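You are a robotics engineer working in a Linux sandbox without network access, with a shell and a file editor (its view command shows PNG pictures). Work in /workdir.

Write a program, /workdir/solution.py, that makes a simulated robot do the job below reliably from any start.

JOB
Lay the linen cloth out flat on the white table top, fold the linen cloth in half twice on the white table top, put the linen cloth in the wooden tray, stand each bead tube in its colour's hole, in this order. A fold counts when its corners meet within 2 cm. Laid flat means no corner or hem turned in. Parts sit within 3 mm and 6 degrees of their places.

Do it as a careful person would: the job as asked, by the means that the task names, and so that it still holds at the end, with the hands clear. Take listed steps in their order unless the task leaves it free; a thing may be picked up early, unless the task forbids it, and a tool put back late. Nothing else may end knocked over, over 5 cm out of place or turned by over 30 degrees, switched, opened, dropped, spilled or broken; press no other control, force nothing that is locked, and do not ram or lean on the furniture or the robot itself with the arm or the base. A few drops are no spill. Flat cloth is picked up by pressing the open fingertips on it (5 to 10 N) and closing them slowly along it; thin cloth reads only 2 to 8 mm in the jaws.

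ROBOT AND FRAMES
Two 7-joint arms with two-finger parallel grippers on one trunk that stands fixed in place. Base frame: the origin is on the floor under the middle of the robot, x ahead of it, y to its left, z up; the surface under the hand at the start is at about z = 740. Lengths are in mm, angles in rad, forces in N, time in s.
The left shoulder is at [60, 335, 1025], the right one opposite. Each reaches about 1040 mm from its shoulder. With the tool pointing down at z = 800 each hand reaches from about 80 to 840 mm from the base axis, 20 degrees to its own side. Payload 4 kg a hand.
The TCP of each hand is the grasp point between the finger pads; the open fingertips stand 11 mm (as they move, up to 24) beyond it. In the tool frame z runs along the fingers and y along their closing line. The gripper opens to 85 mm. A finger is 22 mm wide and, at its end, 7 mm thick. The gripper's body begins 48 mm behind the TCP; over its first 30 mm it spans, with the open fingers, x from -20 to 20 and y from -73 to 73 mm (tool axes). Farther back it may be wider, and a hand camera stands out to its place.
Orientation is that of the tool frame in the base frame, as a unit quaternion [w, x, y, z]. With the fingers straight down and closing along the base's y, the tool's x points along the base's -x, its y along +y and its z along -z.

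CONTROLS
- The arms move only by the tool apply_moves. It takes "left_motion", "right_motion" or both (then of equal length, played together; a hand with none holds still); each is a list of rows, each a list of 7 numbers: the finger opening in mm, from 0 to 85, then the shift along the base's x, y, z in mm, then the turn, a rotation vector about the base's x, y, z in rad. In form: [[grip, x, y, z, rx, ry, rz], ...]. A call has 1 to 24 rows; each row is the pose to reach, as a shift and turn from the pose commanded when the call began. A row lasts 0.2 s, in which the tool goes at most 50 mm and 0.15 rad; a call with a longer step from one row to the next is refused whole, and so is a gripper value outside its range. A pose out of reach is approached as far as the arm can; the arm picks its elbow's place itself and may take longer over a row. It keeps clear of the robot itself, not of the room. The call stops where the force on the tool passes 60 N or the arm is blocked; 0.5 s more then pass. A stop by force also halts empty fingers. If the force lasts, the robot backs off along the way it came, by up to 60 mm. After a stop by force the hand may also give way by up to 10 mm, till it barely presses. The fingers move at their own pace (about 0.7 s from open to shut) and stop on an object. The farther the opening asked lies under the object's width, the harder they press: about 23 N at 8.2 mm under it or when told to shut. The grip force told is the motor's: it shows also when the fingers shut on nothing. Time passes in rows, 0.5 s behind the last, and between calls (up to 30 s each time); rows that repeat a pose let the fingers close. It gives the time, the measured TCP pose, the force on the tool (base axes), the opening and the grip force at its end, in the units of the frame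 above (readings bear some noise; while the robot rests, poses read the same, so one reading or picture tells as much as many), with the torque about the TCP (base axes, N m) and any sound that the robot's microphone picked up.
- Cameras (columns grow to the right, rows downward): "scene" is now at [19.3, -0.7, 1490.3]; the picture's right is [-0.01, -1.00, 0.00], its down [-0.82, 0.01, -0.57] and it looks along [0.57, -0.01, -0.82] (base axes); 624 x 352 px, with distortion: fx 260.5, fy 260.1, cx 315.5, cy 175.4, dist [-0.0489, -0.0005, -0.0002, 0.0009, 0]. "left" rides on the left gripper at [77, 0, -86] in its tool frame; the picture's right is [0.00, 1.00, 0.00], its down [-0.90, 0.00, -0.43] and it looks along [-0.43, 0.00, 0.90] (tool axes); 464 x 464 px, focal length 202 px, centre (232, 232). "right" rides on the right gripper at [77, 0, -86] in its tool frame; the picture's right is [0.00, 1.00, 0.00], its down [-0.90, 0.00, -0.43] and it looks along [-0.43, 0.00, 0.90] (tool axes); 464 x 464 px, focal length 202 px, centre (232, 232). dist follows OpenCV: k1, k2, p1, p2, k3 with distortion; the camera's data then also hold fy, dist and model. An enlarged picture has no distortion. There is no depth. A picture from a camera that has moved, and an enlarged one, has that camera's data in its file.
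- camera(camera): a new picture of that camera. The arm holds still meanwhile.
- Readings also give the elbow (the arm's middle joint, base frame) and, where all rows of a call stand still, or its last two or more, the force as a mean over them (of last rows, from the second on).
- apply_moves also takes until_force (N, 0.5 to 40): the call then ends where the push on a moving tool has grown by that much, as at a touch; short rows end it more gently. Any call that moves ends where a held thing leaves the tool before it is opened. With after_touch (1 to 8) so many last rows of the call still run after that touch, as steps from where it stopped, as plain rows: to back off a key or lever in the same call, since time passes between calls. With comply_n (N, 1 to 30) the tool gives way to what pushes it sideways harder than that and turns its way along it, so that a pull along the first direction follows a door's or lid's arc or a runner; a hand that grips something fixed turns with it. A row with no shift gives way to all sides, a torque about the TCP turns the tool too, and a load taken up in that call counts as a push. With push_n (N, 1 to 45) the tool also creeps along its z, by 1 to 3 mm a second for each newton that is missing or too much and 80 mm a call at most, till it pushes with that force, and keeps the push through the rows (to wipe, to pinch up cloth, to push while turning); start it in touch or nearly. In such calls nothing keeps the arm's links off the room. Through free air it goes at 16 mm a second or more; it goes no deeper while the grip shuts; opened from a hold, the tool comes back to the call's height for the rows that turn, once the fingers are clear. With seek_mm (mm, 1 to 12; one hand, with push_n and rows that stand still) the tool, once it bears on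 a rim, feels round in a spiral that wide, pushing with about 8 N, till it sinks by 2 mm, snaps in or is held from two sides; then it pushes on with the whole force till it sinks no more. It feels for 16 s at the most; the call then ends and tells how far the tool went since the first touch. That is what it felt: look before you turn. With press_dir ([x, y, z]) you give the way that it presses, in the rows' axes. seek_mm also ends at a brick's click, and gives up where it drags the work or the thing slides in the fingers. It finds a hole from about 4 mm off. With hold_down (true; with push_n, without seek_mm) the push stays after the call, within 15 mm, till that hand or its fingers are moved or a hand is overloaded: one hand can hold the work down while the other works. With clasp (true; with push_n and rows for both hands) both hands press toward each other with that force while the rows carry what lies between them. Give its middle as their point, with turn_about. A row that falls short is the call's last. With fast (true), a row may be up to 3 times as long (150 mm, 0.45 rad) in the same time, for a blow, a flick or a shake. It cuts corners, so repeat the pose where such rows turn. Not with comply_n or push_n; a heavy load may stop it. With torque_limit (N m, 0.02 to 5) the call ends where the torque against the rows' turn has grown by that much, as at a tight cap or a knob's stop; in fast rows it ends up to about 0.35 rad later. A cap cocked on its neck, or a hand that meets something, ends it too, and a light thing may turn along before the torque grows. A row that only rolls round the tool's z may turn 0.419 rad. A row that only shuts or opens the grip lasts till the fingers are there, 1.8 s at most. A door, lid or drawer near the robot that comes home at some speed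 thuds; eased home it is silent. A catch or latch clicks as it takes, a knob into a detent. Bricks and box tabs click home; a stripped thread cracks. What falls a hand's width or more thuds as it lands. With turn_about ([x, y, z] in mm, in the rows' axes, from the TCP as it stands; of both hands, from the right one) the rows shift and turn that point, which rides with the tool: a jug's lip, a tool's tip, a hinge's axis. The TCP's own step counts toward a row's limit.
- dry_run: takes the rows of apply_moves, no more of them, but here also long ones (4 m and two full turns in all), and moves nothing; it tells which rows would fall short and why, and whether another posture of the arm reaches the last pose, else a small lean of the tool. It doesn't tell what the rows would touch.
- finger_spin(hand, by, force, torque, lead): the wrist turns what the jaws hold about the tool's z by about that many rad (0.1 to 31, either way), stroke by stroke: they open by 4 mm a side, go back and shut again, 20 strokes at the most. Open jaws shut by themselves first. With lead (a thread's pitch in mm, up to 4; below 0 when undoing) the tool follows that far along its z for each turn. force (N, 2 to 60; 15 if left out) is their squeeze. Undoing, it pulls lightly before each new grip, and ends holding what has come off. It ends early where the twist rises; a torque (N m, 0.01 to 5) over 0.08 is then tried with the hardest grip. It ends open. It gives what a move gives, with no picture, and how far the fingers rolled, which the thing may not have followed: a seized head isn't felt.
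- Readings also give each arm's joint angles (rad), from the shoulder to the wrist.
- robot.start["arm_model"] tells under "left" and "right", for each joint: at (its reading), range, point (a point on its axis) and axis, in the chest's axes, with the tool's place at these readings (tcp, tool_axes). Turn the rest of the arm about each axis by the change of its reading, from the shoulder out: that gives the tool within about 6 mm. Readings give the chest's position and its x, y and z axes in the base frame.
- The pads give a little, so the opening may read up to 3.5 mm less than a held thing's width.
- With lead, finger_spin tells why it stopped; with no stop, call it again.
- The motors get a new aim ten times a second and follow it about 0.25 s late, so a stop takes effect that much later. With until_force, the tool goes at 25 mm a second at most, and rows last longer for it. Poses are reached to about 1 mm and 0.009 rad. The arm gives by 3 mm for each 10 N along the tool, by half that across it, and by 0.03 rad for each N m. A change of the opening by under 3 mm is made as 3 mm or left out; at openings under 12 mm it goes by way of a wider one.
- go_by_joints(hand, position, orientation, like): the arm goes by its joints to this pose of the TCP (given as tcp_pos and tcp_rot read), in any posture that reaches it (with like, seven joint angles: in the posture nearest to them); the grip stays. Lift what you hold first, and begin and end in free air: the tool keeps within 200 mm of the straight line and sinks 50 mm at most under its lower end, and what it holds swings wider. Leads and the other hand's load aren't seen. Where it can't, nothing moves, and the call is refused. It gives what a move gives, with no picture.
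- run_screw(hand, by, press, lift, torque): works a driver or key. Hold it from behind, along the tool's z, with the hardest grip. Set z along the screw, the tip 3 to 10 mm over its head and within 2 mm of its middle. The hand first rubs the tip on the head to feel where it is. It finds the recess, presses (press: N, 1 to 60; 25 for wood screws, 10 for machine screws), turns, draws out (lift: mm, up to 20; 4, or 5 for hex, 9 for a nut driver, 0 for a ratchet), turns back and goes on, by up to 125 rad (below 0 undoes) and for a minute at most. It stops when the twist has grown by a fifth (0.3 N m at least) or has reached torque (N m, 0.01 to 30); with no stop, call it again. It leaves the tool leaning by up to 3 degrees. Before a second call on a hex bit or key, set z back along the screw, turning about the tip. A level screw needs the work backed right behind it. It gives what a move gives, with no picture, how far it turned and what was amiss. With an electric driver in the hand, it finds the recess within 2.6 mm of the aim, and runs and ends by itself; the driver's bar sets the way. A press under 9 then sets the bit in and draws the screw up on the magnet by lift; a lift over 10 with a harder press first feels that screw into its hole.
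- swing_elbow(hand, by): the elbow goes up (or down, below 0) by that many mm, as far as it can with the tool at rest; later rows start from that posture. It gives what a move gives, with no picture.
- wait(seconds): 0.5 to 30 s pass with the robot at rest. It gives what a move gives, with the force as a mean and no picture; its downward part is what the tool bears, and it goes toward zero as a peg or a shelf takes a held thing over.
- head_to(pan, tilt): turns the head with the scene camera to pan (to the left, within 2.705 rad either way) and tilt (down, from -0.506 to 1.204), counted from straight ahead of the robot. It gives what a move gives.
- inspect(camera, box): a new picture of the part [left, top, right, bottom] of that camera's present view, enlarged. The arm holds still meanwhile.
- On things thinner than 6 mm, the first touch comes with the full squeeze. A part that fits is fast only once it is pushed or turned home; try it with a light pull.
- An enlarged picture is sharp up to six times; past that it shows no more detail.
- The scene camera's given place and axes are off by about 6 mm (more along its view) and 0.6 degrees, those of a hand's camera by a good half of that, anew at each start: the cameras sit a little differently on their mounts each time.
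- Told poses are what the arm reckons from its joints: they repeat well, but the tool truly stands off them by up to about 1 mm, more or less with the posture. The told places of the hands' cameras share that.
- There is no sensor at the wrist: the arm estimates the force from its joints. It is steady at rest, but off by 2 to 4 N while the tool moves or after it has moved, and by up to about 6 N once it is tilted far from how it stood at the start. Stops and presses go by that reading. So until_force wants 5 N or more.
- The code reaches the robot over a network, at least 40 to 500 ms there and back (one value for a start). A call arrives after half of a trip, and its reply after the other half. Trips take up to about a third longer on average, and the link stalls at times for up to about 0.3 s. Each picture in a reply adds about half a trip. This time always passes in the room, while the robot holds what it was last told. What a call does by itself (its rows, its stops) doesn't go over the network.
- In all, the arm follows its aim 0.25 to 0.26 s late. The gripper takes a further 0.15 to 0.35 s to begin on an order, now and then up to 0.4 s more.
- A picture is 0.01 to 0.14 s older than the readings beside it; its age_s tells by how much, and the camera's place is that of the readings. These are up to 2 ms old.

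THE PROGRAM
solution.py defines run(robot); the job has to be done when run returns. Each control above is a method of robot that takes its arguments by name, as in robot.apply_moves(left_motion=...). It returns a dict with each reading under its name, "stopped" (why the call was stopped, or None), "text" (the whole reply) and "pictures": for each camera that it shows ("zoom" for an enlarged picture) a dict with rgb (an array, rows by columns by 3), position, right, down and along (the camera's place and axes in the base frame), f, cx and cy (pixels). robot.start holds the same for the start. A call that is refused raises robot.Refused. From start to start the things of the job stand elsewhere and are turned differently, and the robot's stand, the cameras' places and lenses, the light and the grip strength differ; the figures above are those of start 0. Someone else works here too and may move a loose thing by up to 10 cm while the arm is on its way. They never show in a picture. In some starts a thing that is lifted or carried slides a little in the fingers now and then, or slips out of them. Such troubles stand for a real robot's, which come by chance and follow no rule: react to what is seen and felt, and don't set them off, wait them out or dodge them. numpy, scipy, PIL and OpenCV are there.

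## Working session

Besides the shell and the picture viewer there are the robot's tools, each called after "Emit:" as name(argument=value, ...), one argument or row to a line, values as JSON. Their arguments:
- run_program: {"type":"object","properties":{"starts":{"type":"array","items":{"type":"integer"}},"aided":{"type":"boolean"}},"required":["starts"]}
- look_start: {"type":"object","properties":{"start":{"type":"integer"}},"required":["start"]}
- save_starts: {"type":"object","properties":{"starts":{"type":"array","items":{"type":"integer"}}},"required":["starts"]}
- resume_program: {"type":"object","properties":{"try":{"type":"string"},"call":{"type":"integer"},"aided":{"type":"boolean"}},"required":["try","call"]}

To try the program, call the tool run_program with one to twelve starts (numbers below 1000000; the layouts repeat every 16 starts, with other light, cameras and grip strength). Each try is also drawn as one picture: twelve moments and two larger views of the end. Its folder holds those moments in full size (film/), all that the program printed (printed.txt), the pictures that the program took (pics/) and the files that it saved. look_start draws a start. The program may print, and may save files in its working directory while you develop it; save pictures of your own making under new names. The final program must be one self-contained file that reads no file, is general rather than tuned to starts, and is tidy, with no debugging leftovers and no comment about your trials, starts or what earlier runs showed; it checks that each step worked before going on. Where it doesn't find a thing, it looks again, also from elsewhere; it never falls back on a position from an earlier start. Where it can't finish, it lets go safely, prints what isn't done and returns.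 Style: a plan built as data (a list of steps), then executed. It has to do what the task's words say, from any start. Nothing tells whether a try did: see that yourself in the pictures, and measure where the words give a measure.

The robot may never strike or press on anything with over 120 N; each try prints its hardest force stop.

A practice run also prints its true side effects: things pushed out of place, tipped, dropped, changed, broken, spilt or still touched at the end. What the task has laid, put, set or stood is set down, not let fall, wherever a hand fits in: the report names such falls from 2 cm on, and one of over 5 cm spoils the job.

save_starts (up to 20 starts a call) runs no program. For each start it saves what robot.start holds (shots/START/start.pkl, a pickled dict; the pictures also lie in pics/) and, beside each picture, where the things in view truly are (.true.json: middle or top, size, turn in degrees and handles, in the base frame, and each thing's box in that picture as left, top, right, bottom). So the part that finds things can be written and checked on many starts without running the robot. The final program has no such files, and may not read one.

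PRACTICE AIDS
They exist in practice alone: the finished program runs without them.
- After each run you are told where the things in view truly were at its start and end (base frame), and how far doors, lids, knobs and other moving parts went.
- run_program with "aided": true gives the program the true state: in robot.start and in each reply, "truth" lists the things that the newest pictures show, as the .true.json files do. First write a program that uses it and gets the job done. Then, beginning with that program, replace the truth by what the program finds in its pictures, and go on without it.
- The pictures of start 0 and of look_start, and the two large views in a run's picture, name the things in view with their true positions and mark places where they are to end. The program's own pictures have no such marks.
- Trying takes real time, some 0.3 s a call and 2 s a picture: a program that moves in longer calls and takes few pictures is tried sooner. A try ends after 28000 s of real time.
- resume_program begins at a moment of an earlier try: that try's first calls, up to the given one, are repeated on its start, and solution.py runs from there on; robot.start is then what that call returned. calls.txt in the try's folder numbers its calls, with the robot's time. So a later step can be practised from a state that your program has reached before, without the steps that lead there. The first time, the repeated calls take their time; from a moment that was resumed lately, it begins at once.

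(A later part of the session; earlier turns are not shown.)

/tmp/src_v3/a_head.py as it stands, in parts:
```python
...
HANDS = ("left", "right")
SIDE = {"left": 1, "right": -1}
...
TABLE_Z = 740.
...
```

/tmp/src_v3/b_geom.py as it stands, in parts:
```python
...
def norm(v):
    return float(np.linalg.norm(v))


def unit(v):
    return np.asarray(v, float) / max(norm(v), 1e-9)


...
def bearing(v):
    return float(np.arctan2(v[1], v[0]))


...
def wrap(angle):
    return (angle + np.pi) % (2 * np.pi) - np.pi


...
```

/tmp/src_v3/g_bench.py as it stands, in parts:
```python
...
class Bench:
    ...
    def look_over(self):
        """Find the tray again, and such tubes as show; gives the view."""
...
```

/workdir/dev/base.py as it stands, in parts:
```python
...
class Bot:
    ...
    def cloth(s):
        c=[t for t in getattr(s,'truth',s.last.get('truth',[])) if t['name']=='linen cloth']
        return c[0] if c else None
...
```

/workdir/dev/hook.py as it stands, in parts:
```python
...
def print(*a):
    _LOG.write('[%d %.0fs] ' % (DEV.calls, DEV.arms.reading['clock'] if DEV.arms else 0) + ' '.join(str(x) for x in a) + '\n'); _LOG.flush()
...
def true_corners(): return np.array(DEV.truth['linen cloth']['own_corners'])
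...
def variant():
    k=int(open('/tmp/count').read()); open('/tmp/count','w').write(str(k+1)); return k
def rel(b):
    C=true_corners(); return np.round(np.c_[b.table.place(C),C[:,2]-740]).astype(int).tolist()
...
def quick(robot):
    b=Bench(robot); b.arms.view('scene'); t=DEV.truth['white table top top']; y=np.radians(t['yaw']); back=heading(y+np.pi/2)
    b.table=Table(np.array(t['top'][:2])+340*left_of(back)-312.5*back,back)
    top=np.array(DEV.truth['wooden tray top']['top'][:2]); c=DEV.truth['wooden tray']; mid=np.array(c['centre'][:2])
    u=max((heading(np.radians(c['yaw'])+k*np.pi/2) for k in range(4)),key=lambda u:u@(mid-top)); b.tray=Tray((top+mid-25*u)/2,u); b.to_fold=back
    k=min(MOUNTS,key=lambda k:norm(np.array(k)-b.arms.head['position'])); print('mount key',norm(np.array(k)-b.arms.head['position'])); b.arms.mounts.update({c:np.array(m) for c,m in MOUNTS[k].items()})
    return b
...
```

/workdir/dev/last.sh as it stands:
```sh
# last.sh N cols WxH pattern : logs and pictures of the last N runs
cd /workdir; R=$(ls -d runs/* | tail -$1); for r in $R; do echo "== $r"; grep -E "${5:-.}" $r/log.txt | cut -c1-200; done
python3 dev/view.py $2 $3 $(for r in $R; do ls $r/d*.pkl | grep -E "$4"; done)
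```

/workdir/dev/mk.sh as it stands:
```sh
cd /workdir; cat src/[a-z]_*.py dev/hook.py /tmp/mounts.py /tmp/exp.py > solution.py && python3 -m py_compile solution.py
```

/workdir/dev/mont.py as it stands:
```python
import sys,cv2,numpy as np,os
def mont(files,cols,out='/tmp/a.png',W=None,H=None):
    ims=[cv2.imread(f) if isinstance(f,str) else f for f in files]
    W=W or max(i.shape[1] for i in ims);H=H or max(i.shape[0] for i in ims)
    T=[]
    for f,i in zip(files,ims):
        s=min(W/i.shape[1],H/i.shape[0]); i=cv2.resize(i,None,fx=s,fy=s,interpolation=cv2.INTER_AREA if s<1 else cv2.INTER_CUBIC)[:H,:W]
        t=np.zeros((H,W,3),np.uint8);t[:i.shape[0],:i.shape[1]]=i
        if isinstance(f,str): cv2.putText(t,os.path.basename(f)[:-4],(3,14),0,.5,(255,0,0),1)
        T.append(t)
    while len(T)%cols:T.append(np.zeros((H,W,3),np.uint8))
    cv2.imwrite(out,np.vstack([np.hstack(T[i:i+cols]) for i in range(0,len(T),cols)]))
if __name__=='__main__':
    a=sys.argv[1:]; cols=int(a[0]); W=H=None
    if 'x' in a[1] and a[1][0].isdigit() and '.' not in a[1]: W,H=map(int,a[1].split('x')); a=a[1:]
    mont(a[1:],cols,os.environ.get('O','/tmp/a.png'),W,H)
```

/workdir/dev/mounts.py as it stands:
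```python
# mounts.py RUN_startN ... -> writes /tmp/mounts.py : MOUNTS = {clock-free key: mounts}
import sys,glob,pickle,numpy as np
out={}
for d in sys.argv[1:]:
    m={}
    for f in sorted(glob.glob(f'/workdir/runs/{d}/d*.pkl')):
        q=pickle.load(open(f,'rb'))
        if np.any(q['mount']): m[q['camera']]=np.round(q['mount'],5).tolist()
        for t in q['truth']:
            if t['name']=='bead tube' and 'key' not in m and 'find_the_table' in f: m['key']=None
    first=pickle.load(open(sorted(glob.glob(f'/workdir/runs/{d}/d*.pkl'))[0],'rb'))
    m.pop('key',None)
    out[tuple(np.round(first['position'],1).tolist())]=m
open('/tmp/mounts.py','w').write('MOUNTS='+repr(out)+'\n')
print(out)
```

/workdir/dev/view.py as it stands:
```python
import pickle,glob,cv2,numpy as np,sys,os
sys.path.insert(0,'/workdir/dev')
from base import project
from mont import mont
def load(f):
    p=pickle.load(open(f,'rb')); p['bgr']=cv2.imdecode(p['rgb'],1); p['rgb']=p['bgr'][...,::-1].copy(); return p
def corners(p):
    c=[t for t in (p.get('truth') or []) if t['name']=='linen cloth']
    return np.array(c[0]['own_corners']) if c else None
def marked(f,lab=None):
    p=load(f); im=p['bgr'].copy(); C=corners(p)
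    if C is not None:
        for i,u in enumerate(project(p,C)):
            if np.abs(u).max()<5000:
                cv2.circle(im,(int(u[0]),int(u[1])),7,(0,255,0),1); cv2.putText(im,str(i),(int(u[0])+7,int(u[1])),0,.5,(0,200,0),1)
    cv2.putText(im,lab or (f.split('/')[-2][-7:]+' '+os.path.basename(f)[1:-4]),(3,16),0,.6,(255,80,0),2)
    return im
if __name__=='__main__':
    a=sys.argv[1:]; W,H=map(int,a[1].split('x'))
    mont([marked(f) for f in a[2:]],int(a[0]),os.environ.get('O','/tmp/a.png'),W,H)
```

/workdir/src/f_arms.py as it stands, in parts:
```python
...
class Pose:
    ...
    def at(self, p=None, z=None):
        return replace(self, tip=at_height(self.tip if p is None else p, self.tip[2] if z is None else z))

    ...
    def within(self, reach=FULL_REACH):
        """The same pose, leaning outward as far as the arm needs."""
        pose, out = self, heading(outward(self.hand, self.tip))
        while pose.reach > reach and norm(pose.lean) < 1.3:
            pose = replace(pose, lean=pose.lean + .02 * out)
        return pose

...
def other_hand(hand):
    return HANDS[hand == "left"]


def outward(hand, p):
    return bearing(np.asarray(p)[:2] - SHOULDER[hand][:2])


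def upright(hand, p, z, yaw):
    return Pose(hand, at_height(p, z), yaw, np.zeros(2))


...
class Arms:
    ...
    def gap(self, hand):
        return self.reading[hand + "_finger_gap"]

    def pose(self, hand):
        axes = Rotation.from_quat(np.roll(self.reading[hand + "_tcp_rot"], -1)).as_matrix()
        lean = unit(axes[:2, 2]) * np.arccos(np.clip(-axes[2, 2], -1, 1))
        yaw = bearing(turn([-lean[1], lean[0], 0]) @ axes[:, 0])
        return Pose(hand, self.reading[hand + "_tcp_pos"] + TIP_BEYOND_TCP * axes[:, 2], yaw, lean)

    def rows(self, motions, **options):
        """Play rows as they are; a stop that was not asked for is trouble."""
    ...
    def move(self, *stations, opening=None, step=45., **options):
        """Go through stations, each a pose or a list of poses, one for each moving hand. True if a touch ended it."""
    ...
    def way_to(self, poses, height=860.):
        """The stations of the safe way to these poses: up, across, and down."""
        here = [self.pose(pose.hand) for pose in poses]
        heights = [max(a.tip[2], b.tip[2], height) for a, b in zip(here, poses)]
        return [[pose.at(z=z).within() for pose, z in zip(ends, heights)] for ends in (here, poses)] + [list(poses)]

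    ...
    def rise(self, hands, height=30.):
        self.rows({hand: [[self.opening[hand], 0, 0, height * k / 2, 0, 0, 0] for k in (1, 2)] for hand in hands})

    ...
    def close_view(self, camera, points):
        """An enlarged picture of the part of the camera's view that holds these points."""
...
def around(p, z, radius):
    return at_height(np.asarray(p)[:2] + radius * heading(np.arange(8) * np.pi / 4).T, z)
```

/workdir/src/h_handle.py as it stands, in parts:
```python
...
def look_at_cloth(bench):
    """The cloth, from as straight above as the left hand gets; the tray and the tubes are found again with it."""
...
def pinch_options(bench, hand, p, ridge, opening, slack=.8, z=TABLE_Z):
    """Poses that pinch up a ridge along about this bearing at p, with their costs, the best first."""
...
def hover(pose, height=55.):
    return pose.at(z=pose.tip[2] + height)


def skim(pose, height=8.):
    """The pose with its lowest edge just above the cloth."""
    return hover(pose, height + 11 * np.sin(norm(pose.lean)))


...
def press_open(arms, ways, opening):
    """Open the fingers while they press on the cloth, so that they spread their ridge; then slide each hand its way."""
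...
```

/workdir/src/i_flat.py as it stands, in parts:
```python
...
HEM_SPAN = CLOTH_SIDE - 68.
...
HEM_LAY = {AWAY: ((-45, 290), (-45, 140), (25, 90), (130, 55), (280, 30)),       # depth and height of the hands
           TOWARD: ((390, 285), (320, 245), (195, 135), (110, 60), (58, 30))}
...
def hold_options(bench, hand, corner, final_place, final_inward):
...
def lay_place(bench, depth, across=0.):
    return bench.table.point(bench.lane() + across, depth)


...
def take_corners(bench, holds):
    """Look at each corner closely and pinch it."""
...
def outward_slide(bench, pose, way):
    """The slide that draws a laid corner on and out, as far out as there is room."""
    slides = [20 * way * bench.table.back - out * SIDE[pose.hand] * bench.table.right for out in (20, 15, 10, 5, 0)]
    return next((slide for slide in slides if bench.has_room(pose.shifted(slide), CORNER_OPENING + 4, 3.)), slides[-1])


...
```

```bash
cd /workdir; for s in 18 21; do echo == $s; grep -E "STATE|ACT|TROUBLE|Could" runs/044_start$s/log.txt | cut -c1-190; done; ls -ld --time-style=full-iso runs/04[5-9]* runs/05* | awk '{print $7,$9}'; ls runs/050_start19 | head -20
```

```text
== 18
[28 60s] STATE area 0.27 open 0.27  [[89, 178, 26], [150, 206, 2], [218, 180, 1], [118, 343, 1]]
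[29 60s]   ACT away l c0@23 a124 l0.00 lean0.1 r c3@2 a95 l0.79 lean0.8 L179
[45 103s] STATE area 0.45 open 0.46  [[112, 391, 14], [72, 273, 1], [147, 102, 1], [267, 298, 1]]
[46 103s]   ACT toward l c2@1 a86 l0.99 lean0.0 r c3@2 a95 l0.42 lean0.4 L225
[62 144s] STATE area 0.64 open 0.65  [[210, 185, 1], [84, 270, 1], [27, 16, 4], [248, 107, 2]]
[63 144s]   ACT toward l c2@0 a92 l0.94 lean0.0 r c3@39 a73 l0.27 lean0.4 L253
[79 186s] STATE area 0.7 open 0.7  [[252, 159, 1], [92, 267, 1], [15, 15, 3], [271, 42, 0]]
[80 186s]   ACT toward l c2@0 a89 l0.99 lean0.0 r c3@22 a78 l0.36 lean0.5 L268
[96 227s] STATE area 0.71 open 0.71  [[271, 169, 16], [77, 275, 1], [17, 20, 3], [264, 50, 1]]
[97 227s]   ACT toward l c2@0 a96 l0.77 lean0.0 r c3@15 a42 l0.00 lean0.5 L255
[114 271s] STATE area 0.7 open 0.7  [[300, 133, 7], [120, 255, 1], [29, 10, 4], [272, 21, 2]]
[115 271s]   ACT away l c2@0 a92 l0.94 lean0.0 r c1@5 a94 l0.60 lean0.9 L256
[132 316s] STATE area 0.88 open 0.88 it is not spread out [[299, 58, 1], [291, 309, 4], [26, 324, 3], [58, 74, 7]]
[145 347s] STATE area 0.92 open 0.93 it is not spread out [[289, 38, 2], [286, 311, 3], [22, 314, 3], [38, 64, 7]]
[158 375s] STATE area 0.92 open 0.93 it is not spread out [[289, 29, 3], [286, 304, 4], [21, 306, 3], [39, 59, 6]]
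[160 375s]   ACT toward l c0@1 a87 l1.00 lean0.0 r c1@2 a87 l1.00 lean0.4 L272
[176 417s] STATE area 0.94 open 0.95 it is not spread out [[25, 16, 3], [282, 4, 10], [312, 264, 3], [61, 261, 10]]
[177 417s]   ACT toward l c1@2 a84 l0.95 lean0.0 r c2@0 a88 l1.00 lean0.3 L263
[193 459s] STATE area 0.93 open 0.94 it is not spread out [[-1, 254, 3], [27, 2, 15], [285, 11, 8], [245, 258, 10]]
[194 459s]   ACT away l c0@1 a91 l0.95 lean0.4 r c3@24 a145 l0.00 lean0.5 L270
[211 498s] STATE area 0.93 open 0.94 it is not spread out [[24, 327, 3], [47, 65, 7], [316, 79, 7], [269, 326, 15]]
[212 498s]   ACT toward l c1@1 a80 l0.52 lean0.0 r c2@1 a82 l0.91 lean0.3 L271
[228 538s] STATE area 0.93 open 0.94 it is not spread out [[9, 276, 4], [29, 17, 14], [287, 20, 15], [255, 267, 14]]
[244 572s] STATE area 0.94 open 0.94 it is not spread out [[27, 299, 4], [51, 39, 13], [312, 46, 13], [275, 295, 13]]
[245 572s]   ACT away l c0@1 a82 l0.89 lean0.4 r c3@15 a116 l0.03 lean0.4 L252
[262 616s] STATE area 0.95 open 0.95 it is not spread out [[30, 322, 1], [42, 59, 8], [311, 63, 9], [274, 311, 9]]
== 21
[28 58s] STATE area 0.26 open 0.26  [[49, 181, 20], [152, 225, 2], [226, 211, 1], [99, 331, 1]]
[29 58s]   ACT toward l c0@56 a94 l0.58 lean0.1 r c2@0 a90 l0.56 lean0.4 L140
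[45 98s] STATE area 0.4 open 0.42  [[-9, 57, 1], [123, 120, 1], [292, 49, 1], [160, 223, 1]]
[46 98s]   ACT away l c3@3 a93 l0.92 lean0.0 r c2@11 a56 l0.02 lean0.1 L226
[62 138s] STATE area 0.85 open 0.85 it is not spread out [[32, 61, 1], [301, 81, 5], [296, 296, 8], [43, 335, 4]]
[78 177s] STATE area 0.89 open 0.89 it is not spread out [[44, 65, 2], [317, 86, 4], [309, 303, 10], [43, 340, 8]]
[91 207s] STATE area 0.89 open 0.9 it is not spread out [[62, 59, 1], [336, 84, 4], [325, 303, 10], [59, 335, 9]]
[92 207s]   ACT toward l c0@1 a86 l0.99 lean0.0 r c1@0 a93 l0.90 lean0.0 L272
[108 248s] STATE area 0.97 open 0.96 FLAT [[29, 18, 5], [302, 15, 4], [307, 286, 6], [37, 289, 1]]
[118 276s] Could not fold the cloth in half: the ridge did not run along the cloth's middle.
[123 290s] STATE area 0.7 open 0.71  [[38, 55, 6], [300, 57, 4], [302, 272, 3], [34, 245, 1]]
[124 290s]   ACT away l c3@2 a93 l0.89 lean0.3 r c2@1 a84 l0.62 lean0.3 L267
[140 330s] STATE area 0.71 open 0.72  [[72, 104, 1], [257, 62, 2], [283, 299, 23], [27, 324, 1]]
[141 330s]   ACT toward l c0@40 a97 l0.73 lean0.1 r c1@2 a91 l0.96 lean0.3 L226
[157 371s] STATE area 0.73 open 0.74  [[88, 12, 1], [272, 11, 6], [256, 272, 11], [46, 267, 1]]
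[158 371s]   ACT away l c2@0 a80 l0.70 lean0.1 r c1@0 a81 l0.49 lean0.3 L260
[162 381s] TROUBLE a move was stopped: stopped in row 1 (left hand): the arm was blocked (arm near the other arm); the commanded pose is now the measured one
[168 399s] STATE area 0.73 open 0.74  [[88, 12, 1], [272, 11, 6], [256, 272, 11], [46, 267, 1]]
[169 399s]   ACT away l c0@30 a101 l0.56 lean0.0 r c3@4 a83 l0.93 lean0.9 L252
[185 443s] STATE area 0.67 open 0.67  [[41, 287, 1], [81, 122, 1], [200, 68, 12], [273, 308, 1]]
[186 443s]   ACT toward l c2@24 a95 l0.42 lean0.0 r c3@3 a74 l0.49 lean0.4 L248
[202 484s] STATE area 0.82 open 0.83 it is not spread out [[218, 238, 1], [98, 186, 1], [43, -17, 13], [291, 11, 21]]
[203 484s]   ACT toward l c2@6 a72 l0.41 lean0.0 r c3@6 a70 l0.23 lean0.2 L259
[219 525s] STATE area 0.83 open 0.83 it is not spread out [[232, 258, 1], [107, 214, 1], [30, 17, 6], [284, 13, 17]]
[221 525s]   ACT toward l c3@4 a78 l0.46 lean0.0 r c0@37 a101 l0.36 lean0.4 L263
[237 566s] STATE area 0.82 open 0.83 it is not spread out [[261, 40, 1], [258, 200, 2], [68, 273, 7], [37, 8, 3]]
[238 566s]   ACT away l c3@1 a84 l0.95 lean0.0 r c2@2 a93 l0.91 lean0.9 L264
[254 610s] STATE area 0.8 open 0.81 it is not spread out [[91, 74, 1], [278, 46, 2], [279, 292, 1], [39, 327, 7]]
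[255 610s]   ACT away l c2@6 a37 l0.00 lean0.2 r c1@1 a93 l0.90 lean0.3 L251
10:52:02.499642938 runs/045_start19
10:56:07.827653286 runs/046_start19
10:57:18.371656261 runs/047_start19
11:04:17.855673955 runs/048_start19
11:08:28.035684507 runs/049_start19
11:14:27.479699667 runs/050_start19
11:17:07.979706437 runs/051_start19
11:28:30.843735239 runs/052_start19
11:34:31.631750457 runs/053_start19
calls.txt
d001_quick.pkl
d003_look_over.pkl
d004_look_over.pkl
d006_look_at_cloth.pkl
d011_p2.pkl
d016_skirts.pkl
d022_look_over.pkl
d024_look_at_cloth.pkl
d026_peek.pkl
film
film.png
log.txt
pics
printed.txt
solution.py
```

```bash
cd /workdir; grep -hE "tent|frame" runs/044_start*/log.txt | cut -c1-220 | head -70
```

```text
[153 379s]   tent [3.1, 2.9] seen [[81.0, 78.0], [83.5, 79.0]] true [ 89.6  82.3 -76.8 -86.4] [ 136.1 -119.9 -137.4  131.3]
[161 401s]   frame [287.4 147.9 282.8 111.5] fill 0.99 skew 2.8 {'21': 32, '30': 54}
[161 401s]   frame [287.4 147.9 282.8 111.5] fill 0.99 skew 2.8 {'21': 32, '30': 54}
[168 424s]   frame [284.5 149.3 290.6 107.9] fill 1.00 skew 1.0 {'21': 32, '30': 53}
[174 447s]   tent [3.6, 9.6] seen [[102.0, 87.0]] true [ 122.1  -78.1 -105.7   86.3] [12.4 65.7 52.4 67.6]
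[186 472s]   frame [233.8 160.4 214.7 111.8] fill 0.97 skew -0.2 {'21': 39, '30': 63}
[230 579s]   tent [2.3, 2.9] seen [[87.0, 79.0], [86.0, 88.5]] true [ 88.8  90.  -77.5 -88. ] [ 139.1 -129.6 -139.   133.1]
[117 262s]   tent [2.0, 2.3] seen [[104.5, 98.0], [86.0, 90.5]] true [-88.4  86.5 111.2 -90.6] [ 136.3  139.4 -126.2 -137.8]
[181 414s]   tent [2.3, 2.3] seen [[95.0, 92.0], [83.0, 93.0]] true [-85.3  90.7  99.5 -85.5] [ 134.2  128.7 -136.3 -139.8]
[85 223s]   tent [2.4, 2.8] seen [[80.0, 84.5], [80.0, 83.5]] true [-83.8 -81.6  88.3  81.2] [-140.5  125.5  132.  -136.2]
[93 244s]   frame [280.5 122.3 276.6 142.3] fill 1.00 skew 0.5 {'21': 14, '30': 6}
[93 244s]   frame [280.5 122.3 276.6 142.3] fill 1.00 skew 0.5 {'21': 14, '30': 6}
[99 268s]   tent [3.2, 9.2] seen [[96.5, 96.0]] true [-98.7  87.3  98.3 -96.7] [60.7 64.2 61.3 58.7]
[113 301s]   frame [258.9 126.  244.7 139.8] fill 1.00 skew 1.7 {'21': 16, '30': 4}
[123 325s]   frame [277.8 126.9 273.6 138.4] fill 1.00 skew 2.5 {'21': 14, '30': 3}
[129 344s]   tent [3.2, 2.8] seen [[88.0, 95.0]] true [-86.6  87.6  98.6 -86.5] [70.5 66.5 63.8 68.5]
[137 368s]   frame [139.  143.7 135.3 138.5] fill 1.00 skew 2.9 {'10': 12, '20': 12, '21': 22, '30': 2, '31': 14, '32': 9}
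[137 368s]   frame [139.  143.7 135.3 138.5] fill 1.00 skew 2.9 {'10': 12, '20': 12, '21': 22, '30': 2, '31': 14, '32': 9}
[115 269s]   tent [9.0, 2.9] seen [[99.0, 82.5], [84.0, 86.0]] true [-83.4 -84.   83.6 101.2] [-129.4  139.3  152.3 -117.9]
[181 418s]   tent [2.4, 2.7] seen [[83.0, 88.0], [82.0, 81.0]] true [ 82.8  81.6 -79.4 -86.5] [-139.5  130.7  133.  -133.9]
[189 439s]   frame [281.5 134.6 277.3 138. ] fill 1.00 skew -1.9 {'21': 9, '30': 8}
[189 439s]   frame [281.5 134.6 277.3 138. ] fill 1.00 skew -1.9 {'21': 9, '30': 8}
[195 456s]   frame [281.7 134.9 277.  137.7] fill 1.00 skew -1.8 {'21': 9, '30': 8}
[201 475s]   frame [281.3 134.6 277.7 138.1] fill 1.00 skew -1.9 {'21': 9, '30': 8}
[207 492s]   frame [281.2 134.6 277.2 137.8] fill 1.00 skew -1.9 {'21': 9, '30': 8}
[213 506s]   frame [281.5 134.6 277.  137.9] fill 1.00 skew -2.0 {'21': 9, '30': 8}
[219 522s]   frame [281.8 134.7 277.2 138. ] fill 1.00 skew -1.8 {'21': 9, '30': 8}
[225 539s]   frame [281.3 134.6 276.5 137.8] fill 1.00 skew -1.7 {'21': 9, '30': 8}
[231 556s]   frame [281.5 134.9 277.  137.9] fill 1.00 skew -1.9 {'21': 9, '30': 8}
[210 476s]   tent [1.9, 2.4] seen [[84.0, 83.5], [87.0, 81.5]] true [-84.1 -85.1  81.9  88.1] [-133.2  135.9  135.1 -127.1]
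[218 496s]   frame [272.1 119.8 278.6 140. ] fill 1.00 skew 0.9 {'21': 5, '30': 5}
[218 496s]   frame [272.1 119.8 278.6 140. ] fill 1.00 skew 0.9 {'21': 5, '30': 5}
[224 518s]   frame [272.7 119.3 277.8 140. ] fill 1.00 skew 0.8 {'21': 5, '30': 5}
[230 534s]   frame [272.3 119.6 277.7 139.8] fill 1.00 skew 1.4 {'21': 5, '30': 5}
[236 549s]   frame [272.6 119.1 277.4 140.1] fill 1.00 skew 1.0 {'21': 5, '30': 5}
[242 564s]   frame [272.6 119.4 277.8 139.9] fill 1.00 skew 1.1 {'21': 5, '30': 5}
[248 580s]   frame [272.9 119.6 277.7 140. ] fill 1.00 skew 1.1 {'21': 5, '30': 5}
[254 594s]   frame [272.4 119.5 277.7 139.9] fill 1.00 skew 1.3 {'21': 5, '30': 5}
[260 609s]   frame [272.7 119.6 277.8 140. ] fill 1.00 skew 1.3 {'21': 5, '30': 5}
[251 614s]   tent [2.6, 2.6] seen [[87.0, 82.0], [82.0, 87.0]] true [ 87.6  82.8 -85.2 -85.6] [ 136.9 -129.9 -132.7  132.6]
[259 635s]   frame [273.6 120.1 277.8 124.1] fill 1.01 skew 1.0 {'21': 8, '30': 11}
[259 635s]   frame [273.6 120.1 277.8 124.1] fill 1.01 skew 1.0 {'21': 8, '30': 11}
[108 253s]   tent [2.8, 2.8] seen [[85.0, 87.0], [86.0, 86.0]] true [-88.5 -85.7  86.9  88.5] [-131.2  134.8  140.2 -128.4]
[116 275s]   frame [278.4 125.5 277.4 122.2] fill 1.00 skew 1.1 {'21': 10, '30': 8}
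[116 275s]   frame [278.4 125.5 277.4 122.2] fill 1.00 skew 1.1 {'21': 10, '30': 8}
[124 300s]   frame [280.  124.6 279.2 122. ] fill 1.00 skew 1.6 {'21': 9, '30': 8}
[130 323s]   tent [3.2, 2.8] seen [[97.0, 90.0]] true [-91.9  80.7  91.9 -92.9] [62.9 65.1 57.6 63. ]
[138 347s]   frame [131.5 146.1 127.6 149.8] fill 1.00 skew 5.9 {'10': 24, '20': 22, '21': 21, '30': 10, '31': 25, '32': 15}
[138 347s]   frame [131.5 146.1 127.6 149.8] fill 1.00 skew 5.9 {'10': 24, '20': 22, '21': 21, '30': 10, '31': 25, '32': 15}
[145 370s]   tent [2.5, 3.1] seen [[89.0, 84.0], [86.0, 84.0]] true [ 81.5  87.8 -86.3 -87.6] [ 131.1 -136.  -141.   129.1]
[153 393s]   frame [279.7 117.8 270.1 141.3] fill 1.00 skew 1.0 {'21': 4, '30': 9}
[153 393s]   frame [279.7 117.8 270.1 141.3] fill 1.00 skew 1.0 {'21': 4, '30': 9}
[159 407s]   tent [2.5, 3.7] seen [[87.5, 96.5]] true [ 97.3 -87.5 -88.5  90.4] [59.6 70.1 69.2 63.7]
[173 440s]   frame [270.1 117.8 251.8 140.4] fill 1.01 skew -3.6 {'21': 3, '30': 6}
[183 464s]   frame [276.  122.5 269.4 139.1] fill 1.00 skew 0.1 {'21': 2, '30': 7}
[189 485s]   tent [2.8, 3.1] seen [[83.0, 97.0]] true [ 97.8 -83.6 -83.6  87.6] [58.1 71.6 71.6 66.9]
[203 519s]   frame [266.8 124.5 271.6 138.9] fill 1.00 skew 1.7 {'21': 2, '30': 14}
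[209 533s]   tent [8.7, 9.9] seen [[88.0, 99.0]] true [ 98.4 -86.3 -87.3  86.9] [65.3 71.4 72.3 72.6]
[223 566s]   frame [271.5 122.9 272.2 140.3] fill 1.00 skew 2.2 {'21': 2, '30': 11}
[229 582s]   tent [2.8, 11.2] seen [[86.0, 95.0]] true [ 94.3 -85.6 -86.7  84.6] [61.1 67.1 68.  67. ]
[243 614s]   frame [256.5 122.6 269.1 140.7] fill 1.00 skew 0.7 {'21': 2, '30': 10}
[253 639s]   frame [274.1 123.3 271.5 140.2] fill 1.00 skew 0.4 {'21': 2, '30': 10}
```

```bash
cd /workdir; grep -E "STATE" runs/044_start16/log.txt | sed -n '9,13p' | cut -c1-200; ls runs/044_start16/d1[4-7]*; python3 dev/view.py 3 520x520 runs/044_start16/d14[0-9]_look_at_cloth.pkl runs/044_start16/d16[0-9]_look_at_cloth.pkl runs/044_start19/d093_look_at_cloth.pkl runs/044_start30/d153_look_at_cloth.pkl runs/044_start29/d138_look_at_cloth.pkl; tail -40 runs/050_start19/solution.py | head -40
```

```text
[129 314s] STATE area 0.93 open 0.94 it is not spread out [[318, 301, 11], [54, 250, 5], [63, 14, 6], [336, 33, 1]]
[146 357s] STATE area 0.94 open 0.94 FLAT [[307, 271, 19], [43, 273, 5], [32, 15, 5], [300, 9, 6]]
[161 401s] STATE area 0.48 open 0.49  [[330, 91, 1], [55, 57, 1], [27, 73, 3], [299, 46, 2]]
[168 424s] STATE area 0.48 open 0.5  [[344, 207, 1], [144, 15, 1], [112, 12, 3], [343, 154, 3]]
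[186 472s] STATE area 0.38 open 0.4  [[315, 209, 1], [162, 45, 1], [124, 43, 6], [321, 146, 2]]
runs/044_start16/d144_look_over.pkl
runs/044_start16/d146_look_at_cloth.pkl
runs/044_start16/d152_skirts.pkl
runs/044_start16/d153_skirts.pkl
runs/044_start16/d159_look_over.pkl
runs/044_start16/d161_look_at_cloth.pkl
runs/044_start16/d166_look_over.pkl
runs/044_start16/d168_look_at_cloth.pkl
runs/044_start16/d174_skirts.pkl
    except Cap: pass
    except Exception: print(traceback.format_exc())
MOUNTS={(23.0, -8.7, 1495.7): {'right': [2.46152, -0.29415, 4.89173, -0.0008, 0.00758, 0.00197], 'scene': [-1.35052, 2.63711, -1.43446, -0.00545, -0.0046, -0.00581], 'left': [-2.84147, 2.27509, -9.24361, 0.00668, -0.00024, 0.00012]}, (17.0, 7.6, 1488.2): {'right': [1.94066, 2.56955, 0.4423, 0.00087, -0.00044, -0.00045], 'scene': [1.47715, 0.31337, 0.34993, -0.00196, 0.00453, 0.00359], 'left': [1.85873, 2.02591, -1.73288, 0.00247, 0.00213, 0.00071]}, (18.8, 7.3, 1490.3): {'right': [-1.17837, -2.34021, 9.13319, 0.00331, -0.00254, -0.00102], 'scene': [1.35577, 3.47236, -1.51343, -0.00801, 0.00414, 0.0051], 'left': [-0.6416, -0.61897, 0.65429, 0.00463, 0.00051, 0.00021]}, (20.2, -5.7, 1491.7): {'right': [0.32197, 0.65736, -3.68514, 0.00438, 0.00558, 0.00191], 'scene': [1.23179, -2.13783, 2.0802, 0.0038, 0.00448, 0.00165], 'left': [1.02195, -1.31011, 8.26172, -0.00826, -0.0017, -0.001]}, (23.1, 5.1, 1495.5): {'right': [4.31395, 3.13323, -1.10769, 0.00136, 0.00071, 0.00015], 'scene': [2.62166, 1.56636, -3.00069, -0.00487, 0.00933, 0.00508], 'left': [-2.266, -1.61869, 1.13872, -0.0033, -0.00414, -0.00138]}, (17.6, -19.2, 1491.3): {'right': [-0.82529, -0.55097, -3.33571, -0.00335, -0.00072, -0.00021], 'scene': [0.34271, 0.55241, 0.85441, -0.00199, 0.00172, 0.00117], 'left': [2.12656, -1.00104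, 4.00195, 0.00181, -0.00598, -0.00308]}, (23.7, 5.7, 1496.3): {'right': [-0.181, -1.6832, 4.82687, -0.00969, -0.00067, -0.00032], 'scene': [1.41165, -2.91425, -0.33432, 0.01036, 0.00286, -0.00274], 'left': [0.48607, -0.09692, -0.48395, -0.00491, -0.00722, -0.00206]}}
def set_ridge(g):
    G=globals(); G['RIDGE_OPENING']=g; G['HANG']=(CLOTH_SIDE-g)/2; G['EDGE_LAY']=((-50, HANG - 45), (10, 55), (80, 35), (150+(62-g)/2, 16))
def iron(b,pin,start,end,hand='right',force=3,opening=1):
    a=b.arms; o=other_hand(hand); way=unit(end-start)
    P=upright(o,pin,TABLE_Z,outward(o,pin)).within(700); Q=pinch_options(b,hand,start,bearing(way)+np.pi/2,0,1.5)[0][1]
    P,Q=apart([P,Q],10)
    a.move(*a.way_to([hover(P),hover(Q)],820.),[skim(P,3.),skim(Q,3.)],opening=opening)
    a.rows({o:[[opening,0,0,0,0,0,0]]*5},push_n=12,press_dir=DOWN,hold_down=True)
    w=[[Q]]*4+poses_between([Q],[Q.at(end)],8,.14)
    a.rows(a.rows_along(w,None),push_n=force,press_dir=DOWN); print('force',a.reading[hand+'_ft_force'],a.reading[o+'_ft_force'])
    a.rise([hand,o],50)
def two_stage(first):
    plain=pinch
    def p2(b,poses,opening,force):
        a=b.arms; hands=[p.hand for p in poses]
        a.move(*[[hover(p) for p in poses]]*2,[skim(p) for p in poses],opening=first)
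        grips=[first]*4+list(np.arange(first-8,11,-8))+[12]
        a.rows({h:[[g,0,0,0,0,0,0] for g in grips] for h in hands},push_n=force,press_dir=DOWN)
        a.rows({h:[[12,0,0,8,0,0,0],[12,0,0,12,0,0,0]] for h in hands})
        a.close_view('right',around(poses[1].tip,745,70))
        a.move(*[[skim(p) for p in poses]]*4,opening=opening)
        grips=[opening]*4+list(np.arange(opening-10,11,-10))+[0,0]
        a.rows({h:[[g,0,0,0,0,0,0] for g in grips] for h in hands},push_n=force,press_dir=DOWN)
        a.rise(hands); b.cloth=None; print('pinched',[a.gap(h) for h in hands]); return True
    globals()['pinch']=p2
def exp(robot):
    k=variant(); b=quick(robot); b.look_over(); c=look_at_cloth(b)
    if k==0:
        two_stage(32.); globals()['tolerance']=lambda *a:99
        attempt(fold_in_half_again,b); peek(b,true_corners()[:,:2].mean(0),'right',lean=.5)
    else:
        C=true_corners()[:,:2]; m=C.mean(0); out=unit(C[1]-m)
        iron(b,m-20*out,C[1]-75*out,C[1]+5*out); b.arms.view('scene'); print(rel(b))
        b.arms.park('left')
        C=true_corners()[:,:2]; P=upright('right',C[1]-14*out,TABLE_Z,outward('right',C[1])); a=b.arms
        a.travel(skim(P,6),opening=1,height=800); a.rows({'right':[[1,0,0,0,0,0,0]]*20},push_n=10,press_dir=DOWN); a.rise(['right'],50)
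        look_at_cloth(b)
```

View /tmp/a.png

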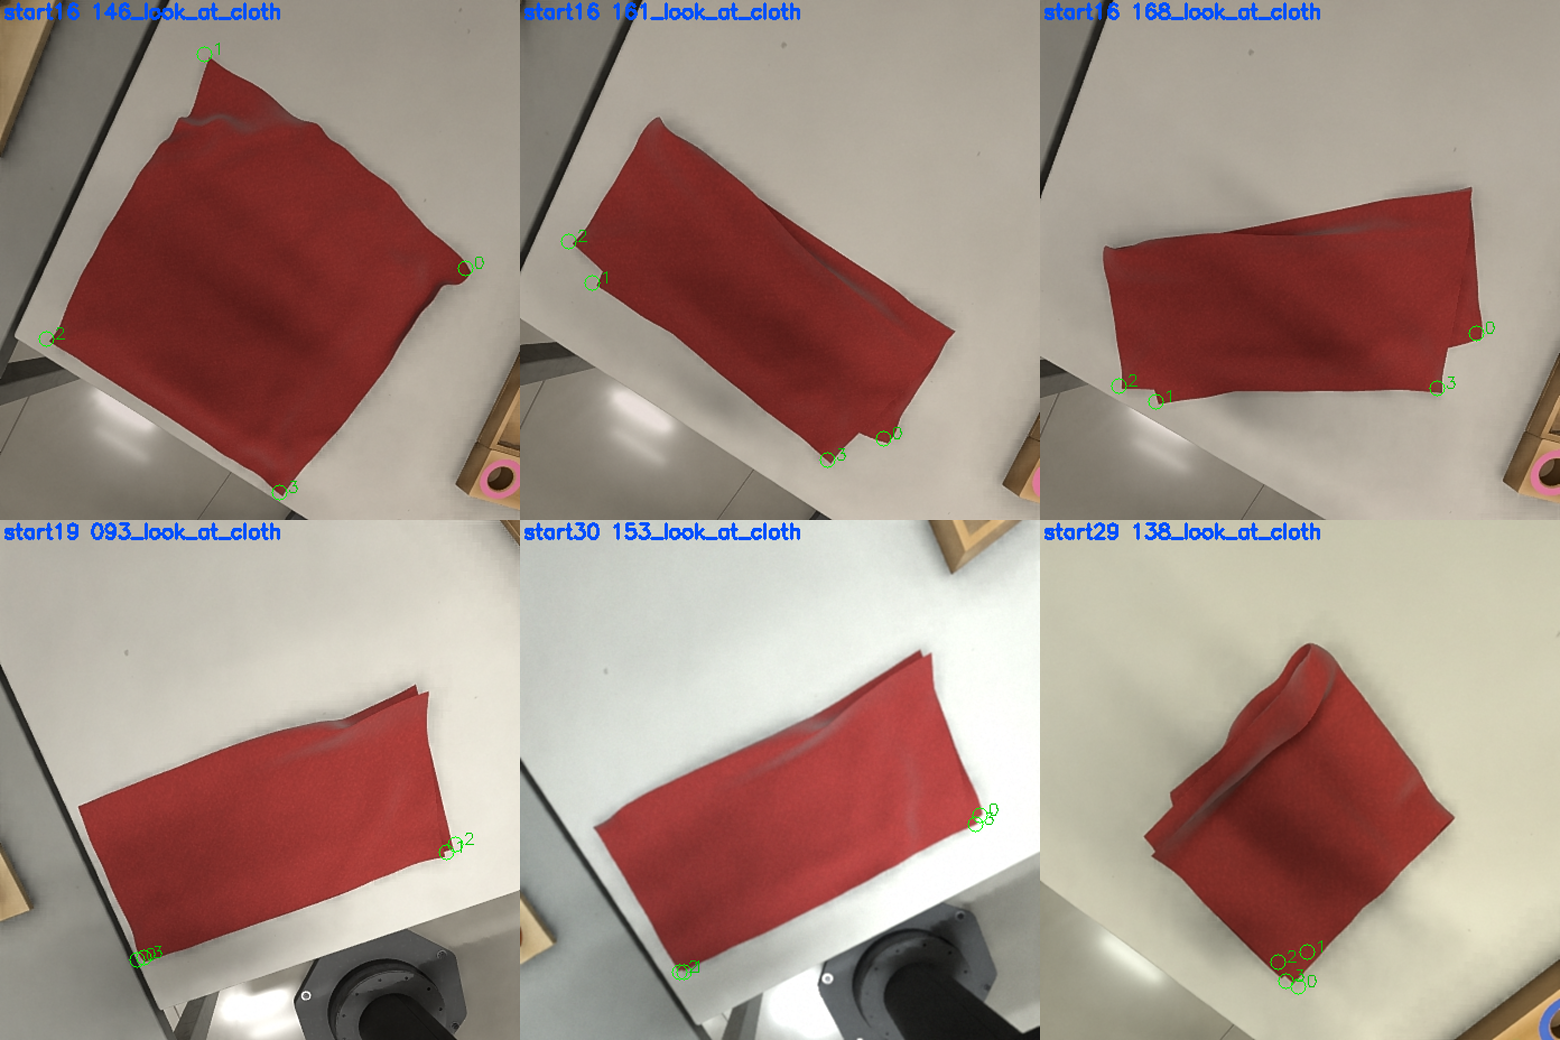

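```bash
cd /workdir; cp -r src /tmp/src_v4; python3 - <<'E'
import glob,pickle,numpy as np
for s in (16,17,18,19,20,21,22,24,26,28,29,30):
    m=[]
    for f in glob.glob(f'runs/044_start{s}/d*_look_at_cloth.pkl'):
        q=pickle.load(open(f,'rb'))
        c=[t for t in q['truth'] if t['name']=='linen cloth']
        if c:
            C=np.array(c[0]['own_corners']); m+=list(np.linalg.norm(C-np.roll(C,1,0),axis=1))
    print(s,np.round(sorted(m)[-5:],1))
print(c)
E
cat > /tmp/exp.py <<'E'
def pin(b,hand,p):
    P=upright(hand,p,TABLE_Z,outward(hand,p)).within(700); return P
def brush(b,hand,start,end,pinat,h=3.,step=10):
    a=b.arms; o=other_hand(hand); way=unit(end-start)
    Q=pinch_options(b,hand,start,bearing(way),0,1.5)[0][1]; P=pin(b,o,pinat)
    print('brush yaw off',wrap(Q.yaw-bearing(way)),Q.lean)
    order=lambda P,Q:[P,Q] if o=='left' else [Q,P]
    a.move(*a.way_to(order(hover(P),hover(Q)),820.),order(skim(P,6),skim(Q,8)),opening=1)
    a.move(order(hover(P,-1),skim(Q,h)),order(hover(P,-1),skim(Q,h)),step=5)
    print('force',a.reading[hand+'_ft_force'],a.reading[o+'_ft_force'],a.pose(hand).tip)
    mid=(start+end)/2
    a.move(order(hover(P,-1),skim(Q.at(mid),h)),step=step); a.close_view(hand,around(mid,745,70))
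    a.move(order(hover(P,-1),skim(Q.at(end),h)),step=step)
    a.rise([hand,o],50)
def hang(b,cloth,idx):
    C=true_corners()[:,:2]; a=b.arms
    cs=[min(cloth.corners,key=lambda c:norm(c.point-C[i])) for i in idx]; way=1; T=b.table
    lefts,rights=(hold_options(b,hand,corner,lay_place(b,HEM_LAY[way][-1][0],-SIDE[hand]*HEM_SPAN/2),SIDE[hand]*T.right-way*T.back) for hand,corner in zip(HANDS,cs))
    holds=[lefts[0][1],rights[0][1]]; take_corners(b,holds)
    def hands_at(depth,height,span):
        return [upright(hand,lay_place(b,depth,-SIDE[hand]*span/2),TABLE_Z+height,hold.final_yaw).within(700) for hand,hold in zip(HANDS,holds)]
    left,right=map(a.pose,HANDS)
    a.move([p.at(z=TABLE_Z+210).within() for p in (left,right)],hands_at(120,310,190),step=40)
    a.move(hands_at(120,310,HEM_SPAN),step=8,until_force=5)
    return holds,hands_at
def shake(b,v,n,hold=1):
    v=np.array(v,float); rows=[]
    for k in range(n): rows+=[[0,*v,0,0,0]]*hold+[[0,*(-v),0,0,0]]*hold
    rows+=[[0,0,0,0,0,0,0]]*4
    t=b.arms.reading['clock']; b.arms.rows({h:rows for h in HANDS},fast=True); print('shake',v,hold,b.arms.reading['clock']-t)
def exp(robot):
    k=variant(); b=quick(robot); b.look_over(); c=look_at_cloth(b); T=b.table; a=b.arms
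    C=true_corners()[:,:2]
    if k==0:
        out=unit(C[3]-C[1]); brush(b,'left',C[3]-35*out,C[3]+65*out,C[1]+40*out); look_at_cloth(b)
    if k==1:
        holds,hands_at=hang(b,c,(2,1)); p=lay_place(b,120)
        def s(): a.close_view('scene',around(p,900,230)); print(rel(b),[a.gap(h) for h in HANDS])
        s(); shake(b,[*(30*T.back),0],3); s(); shake(b,[0,0,35],3); s(); shake(b,[*(60*T.back),0],3); s(); shake(b,[*(45*T.back),0],3,2); s()
        a.move(*[hands_at(d,h,HEM_SPAN) for d,h in HEM_LAY[1]],step=25)
        landed=hands_at(HEM_LAY[1][-1][0],0,HEM_SPAN-18); a.move([skim(p,4.) for p in landed],step=14)
        press_open(a,{p.hand:outward_slide(b,p,1) for p in landed},50); look_at_cloth(b)
E
echo 0 > /tmp/count; sh dev/mk.sh
```

```text
16 [273.5 273.8 274.  276.9 277.1]
17 [273.1 273.2 273.2 274.  274.2]
18 [264.9 268.7 269.  273.7 275.1]
19 [270.2 270.3 273.7 275.  275.1]
20 [267.3 268.2 270.1 272.2 273.3]
21 [273.8 274.6 274.8 275.1 275.9]
22 [274.2 274.2 274.2 274.2 274.2]
24 [272.8 273.1 274.1 274.1 276. ]
26 [261.3 265.3 268.8 270.2 271.2]
28 [270.8 274.3 274.6 275.  276.7]
29 [269.5 269.9 273.5 275.2 275.6]
30 [274.1 274.3 275.2 275.3 277. ]
[{'name': 'linen cloth', 'centre': [570.0, 117.0, 758.0], 'corners': [[499.0, 175.0, 753.0], [506.0, 89.0, 758.0], [627.0, 73.0, 760.0], [650.0, 192.0, 741.0]], 'top_z': 808.0, 'own_corners': [[493.0, 165.0, 757.0], [534.0, 122.0, 741.0], [550.0, 56.0, 754.0], [650.0, 192.0, 741.0]], 'lies_open': 0.24}]
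```

Emit:
resume_program(
  try="044_start18",
  call=132,
  aided=true,
)

```text
start 18: the program ran to its end; ended at 350 s after 18 calls; force stops 0; side effects: none; picture: runs/054_start18/film.png
truly, at the start (base frame, mm): linen cloth middle [778.0, 224.0, 760.0], its own corners [[786.0, 315.0, 766.0], [762.0, 252.0, 742.0], [696.0, 223.0, 741.0], [881.0, 178.0, 741.0]], 27% lying open; white table top top [704.0, 36.0, 740.0], turned -135.0 degrees; wooden tray top [524.0, 110.0, 745.0], turned -128.0 degrees; wooden tray middle [544.0, 94.0, 754.0], turned -128.0 degrees; bead tube middle [563.0, -163.0, 768.0], turned 13.0 degrees; bead tube middle [432.0, -120.0, 768.0], turned -120.0 degrees; bead tube middle [692.0, -201.0, 768.0], turned -168.0 degrees; bead tube middle [744.0, -130.0, 768.0], turned 69.0 degrees
truly, at the end (base frame, mm): linen cloth middle [741.0, 348.0, 744.0], its own corners [[570.0, 349.0, 742.0], [717.0, 193.0, 744.0], [909.0, 331.0, 745.0], [749.0, 508.0, 747.0]], 78% lying open; white table top top [704.0, 36.0, 740.0], turned -135.0 degrees; wooden tray top [523.0, 109.0, 745.0], turned -128.0 degrees; wooden tray middle [543.0, 93.0, 754.0], turned -128.0 degrees; bead tube middle [563.0, -163.0, 768.0], turned 13.0 degrees; bead tube middle [432.0, -120.0, 768.0], turned -120.0 degrees; bead tube middle [692.0, -201.0, 768.0], turned -168.0 degrees; bead tube middle [744.0, -130.0, 768.0], turned 69.0 degrees; cone holder middle [906.0, 463.0, 774.0], turned -135.0 degrees; tension disc middle [951.0, 418.0, 762.0], turned -135.0 degrees; door middle [298.0, -864.0, 999.0], turned to 0.0 degrees (shut 0.0, open 100.0); tension weight middle [988.0, 381.0, 759.0], turned -135.0 degrees; violet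 cord cone middle [1033.0, 336.0, 813.0], turned -135.0 degrees; tension disc middle [961.0, 521.0, 762.0], turned -135.0 degrees; spooler parts board middle [999.0, 426.0, 757.0], turned -135.0 degrees
truly, parts that move: door turns from 0 (shut) to 100 (open) degrees: 0 at the start, 0 to 0 on the way, 0 at the end
```

Emit:
resume_program(
  try="044_start18",
  call=132,
  aided=true,
)

```text
start 18: the program ran to its end; ended at 393 s after 32 calls; force stops 0; side effects: none; picture: runs/055_start18/film.png
truly, at the start (base frame, mm): linen cloth middle [778.0, 224.0, 760.0], its own corners [[786.0, 315.0, 766.0], [762.0, 252.0, 742.0], [696.0, 223.0, 741.0], [881.0, 178.0, 741.0]], 27% lying open; white table top top [704.0, 36.0, 740.0], turned -135.0 degrees; wooden tray top [524.0, 110.0, 745.0], turned -128.0 degrees; wooden tray middle [544.0, 94.0, 754.0], turned -128.0 degrees; bead tube middle [563.0, -163.0, 768.0], turned 13.0 degrees; bead tube middle [432.0, -120.0, 768.0], turned -120.0 degrees; bead tube middle [692.0, -201.0, 768.0], turned -168.0 degrees; bead tube middle [744.0, -130.0, 768.0], turned 69.0 degrees
truly, at the end (base frame, mm): linen cloth middle [751.0, 264.0, 743.0], its own corners [[561.0, 273.0, 741.0], [745.0, 79.0, 745.0], [945.0, 263.0, 749.0], [710.0, 388.0, 741.0]], 87% lying open; white table top top [704.0, 36.0, 740.0], turned -135.0 degrees; wooden tray top [523.0, 109.0, 745.0], turned -128.0 degrees; wooden tray middle [543.0, 93.0, 754.0], turned -128.0 degrees; bead tube middle [563.0, -163.0, 768.0], turned 13.0 degrees; bead tube middle [432.0, -120.0, 768.0], turned -120.0 degrees; bead tube middle [692.0, -201.0, 768.0], turned -168.0 degrees; bead tube middle [744.0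, -130.0, 768.0], turned 69.0 degrees; door middle [298.0, -864.0, 999.0], turned to 0.0 degrees (shut 0.0, open 100.0); cone holder middle [906.0, 463.0, 774.0], turned -135.0 degrees; tension disc middle [951.0, 418.0, 762.0], turned -135.0 degrees; violet cord cone middle [1033.0, 336.0, 813.0], turned -135.0 degrees; tension weight middle [988.0, 381.0, 759.0], turned -135.0 degrees
truly, parts that move: door turns from 0 (shut) to 100 (open) degrees: 0 at the start, 0 to 0 on the way, 0 at the end
```

```bash
cd /workdir; sh dev/last.sh 2 4 390x390 'look_at|brush|_s.pkl'
```

```text
== runs/054_start18
[1 316s] mount key 0.0
[7 326s] STATE area 0.89 open 0.88 it is not spread out [[295, 52, 1], [287, 303, 4], [23, 319, 3], [53, 69, 7]]
[7 326s] brush yaw off 1.3322676295501878e-15 [-0.  0.]
[10 335s] force [-0.4, -0.4, -1.2] [-1.5, -0.7, 7.6] [735.  375.8 743.1]
[18 350s] STATE area 0.79 open 0.78  [[213, -4, 2], [220, 211, 4], [-14, 249, 5], [-26, 11, 7]]
== runs/055_start18
[1 316s] mount key 0.0
[6 326s] STATE area 0.88 open 0.88 it is not spread out [[295, 52, 1], [287, 303, 4], [23, 319, 3], [53, 69, 7]]
[12 337s] pinched [('left', 2.0), ('right', 1.6)]
[15 341s] [[239, 105, 60], [279, 137, 308], [22, 146, 314], [51, 129, 118]] [2.4, 1.6]
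[16 344s] shake [ 21.2 -21.2   0. ] 1 3.5
[17 344s] [[245, 98, 59], [280, 136, 308], [23, 145, 314], [71, 118, 114]] [2.4, 1.6]
[18 348s] shake [ 0.  0. 35.] 1 3.6000000000000227
[19 348s] [[240, 109, 58], [280, 136, 307], [22, 146, 314], [62, 131, 117]] [2.4, 1.6]
[20 362s] shake [ 42.4 -42.4   0. ] 1 13.5
[21 362s] [[247, 75, 64], [280, 138, 307], [23, 148, 315], [50, 109, 116]] [2.4, 1.6]
[22 368s] shake [ 31.8 -31.8   0. ] 2 6.699999999999989
[23 368s] [[246, 83, 62], [279, 137, 308], [23, 148, 315], [49, 115, 116]] [2.4, 1.6]
[32 393s] STATE area 0.87 open 0.87 it is not spread out [[274, 44, 1], [281, 311, 5], [9, 322, 9], [87, 68, 1]]
```

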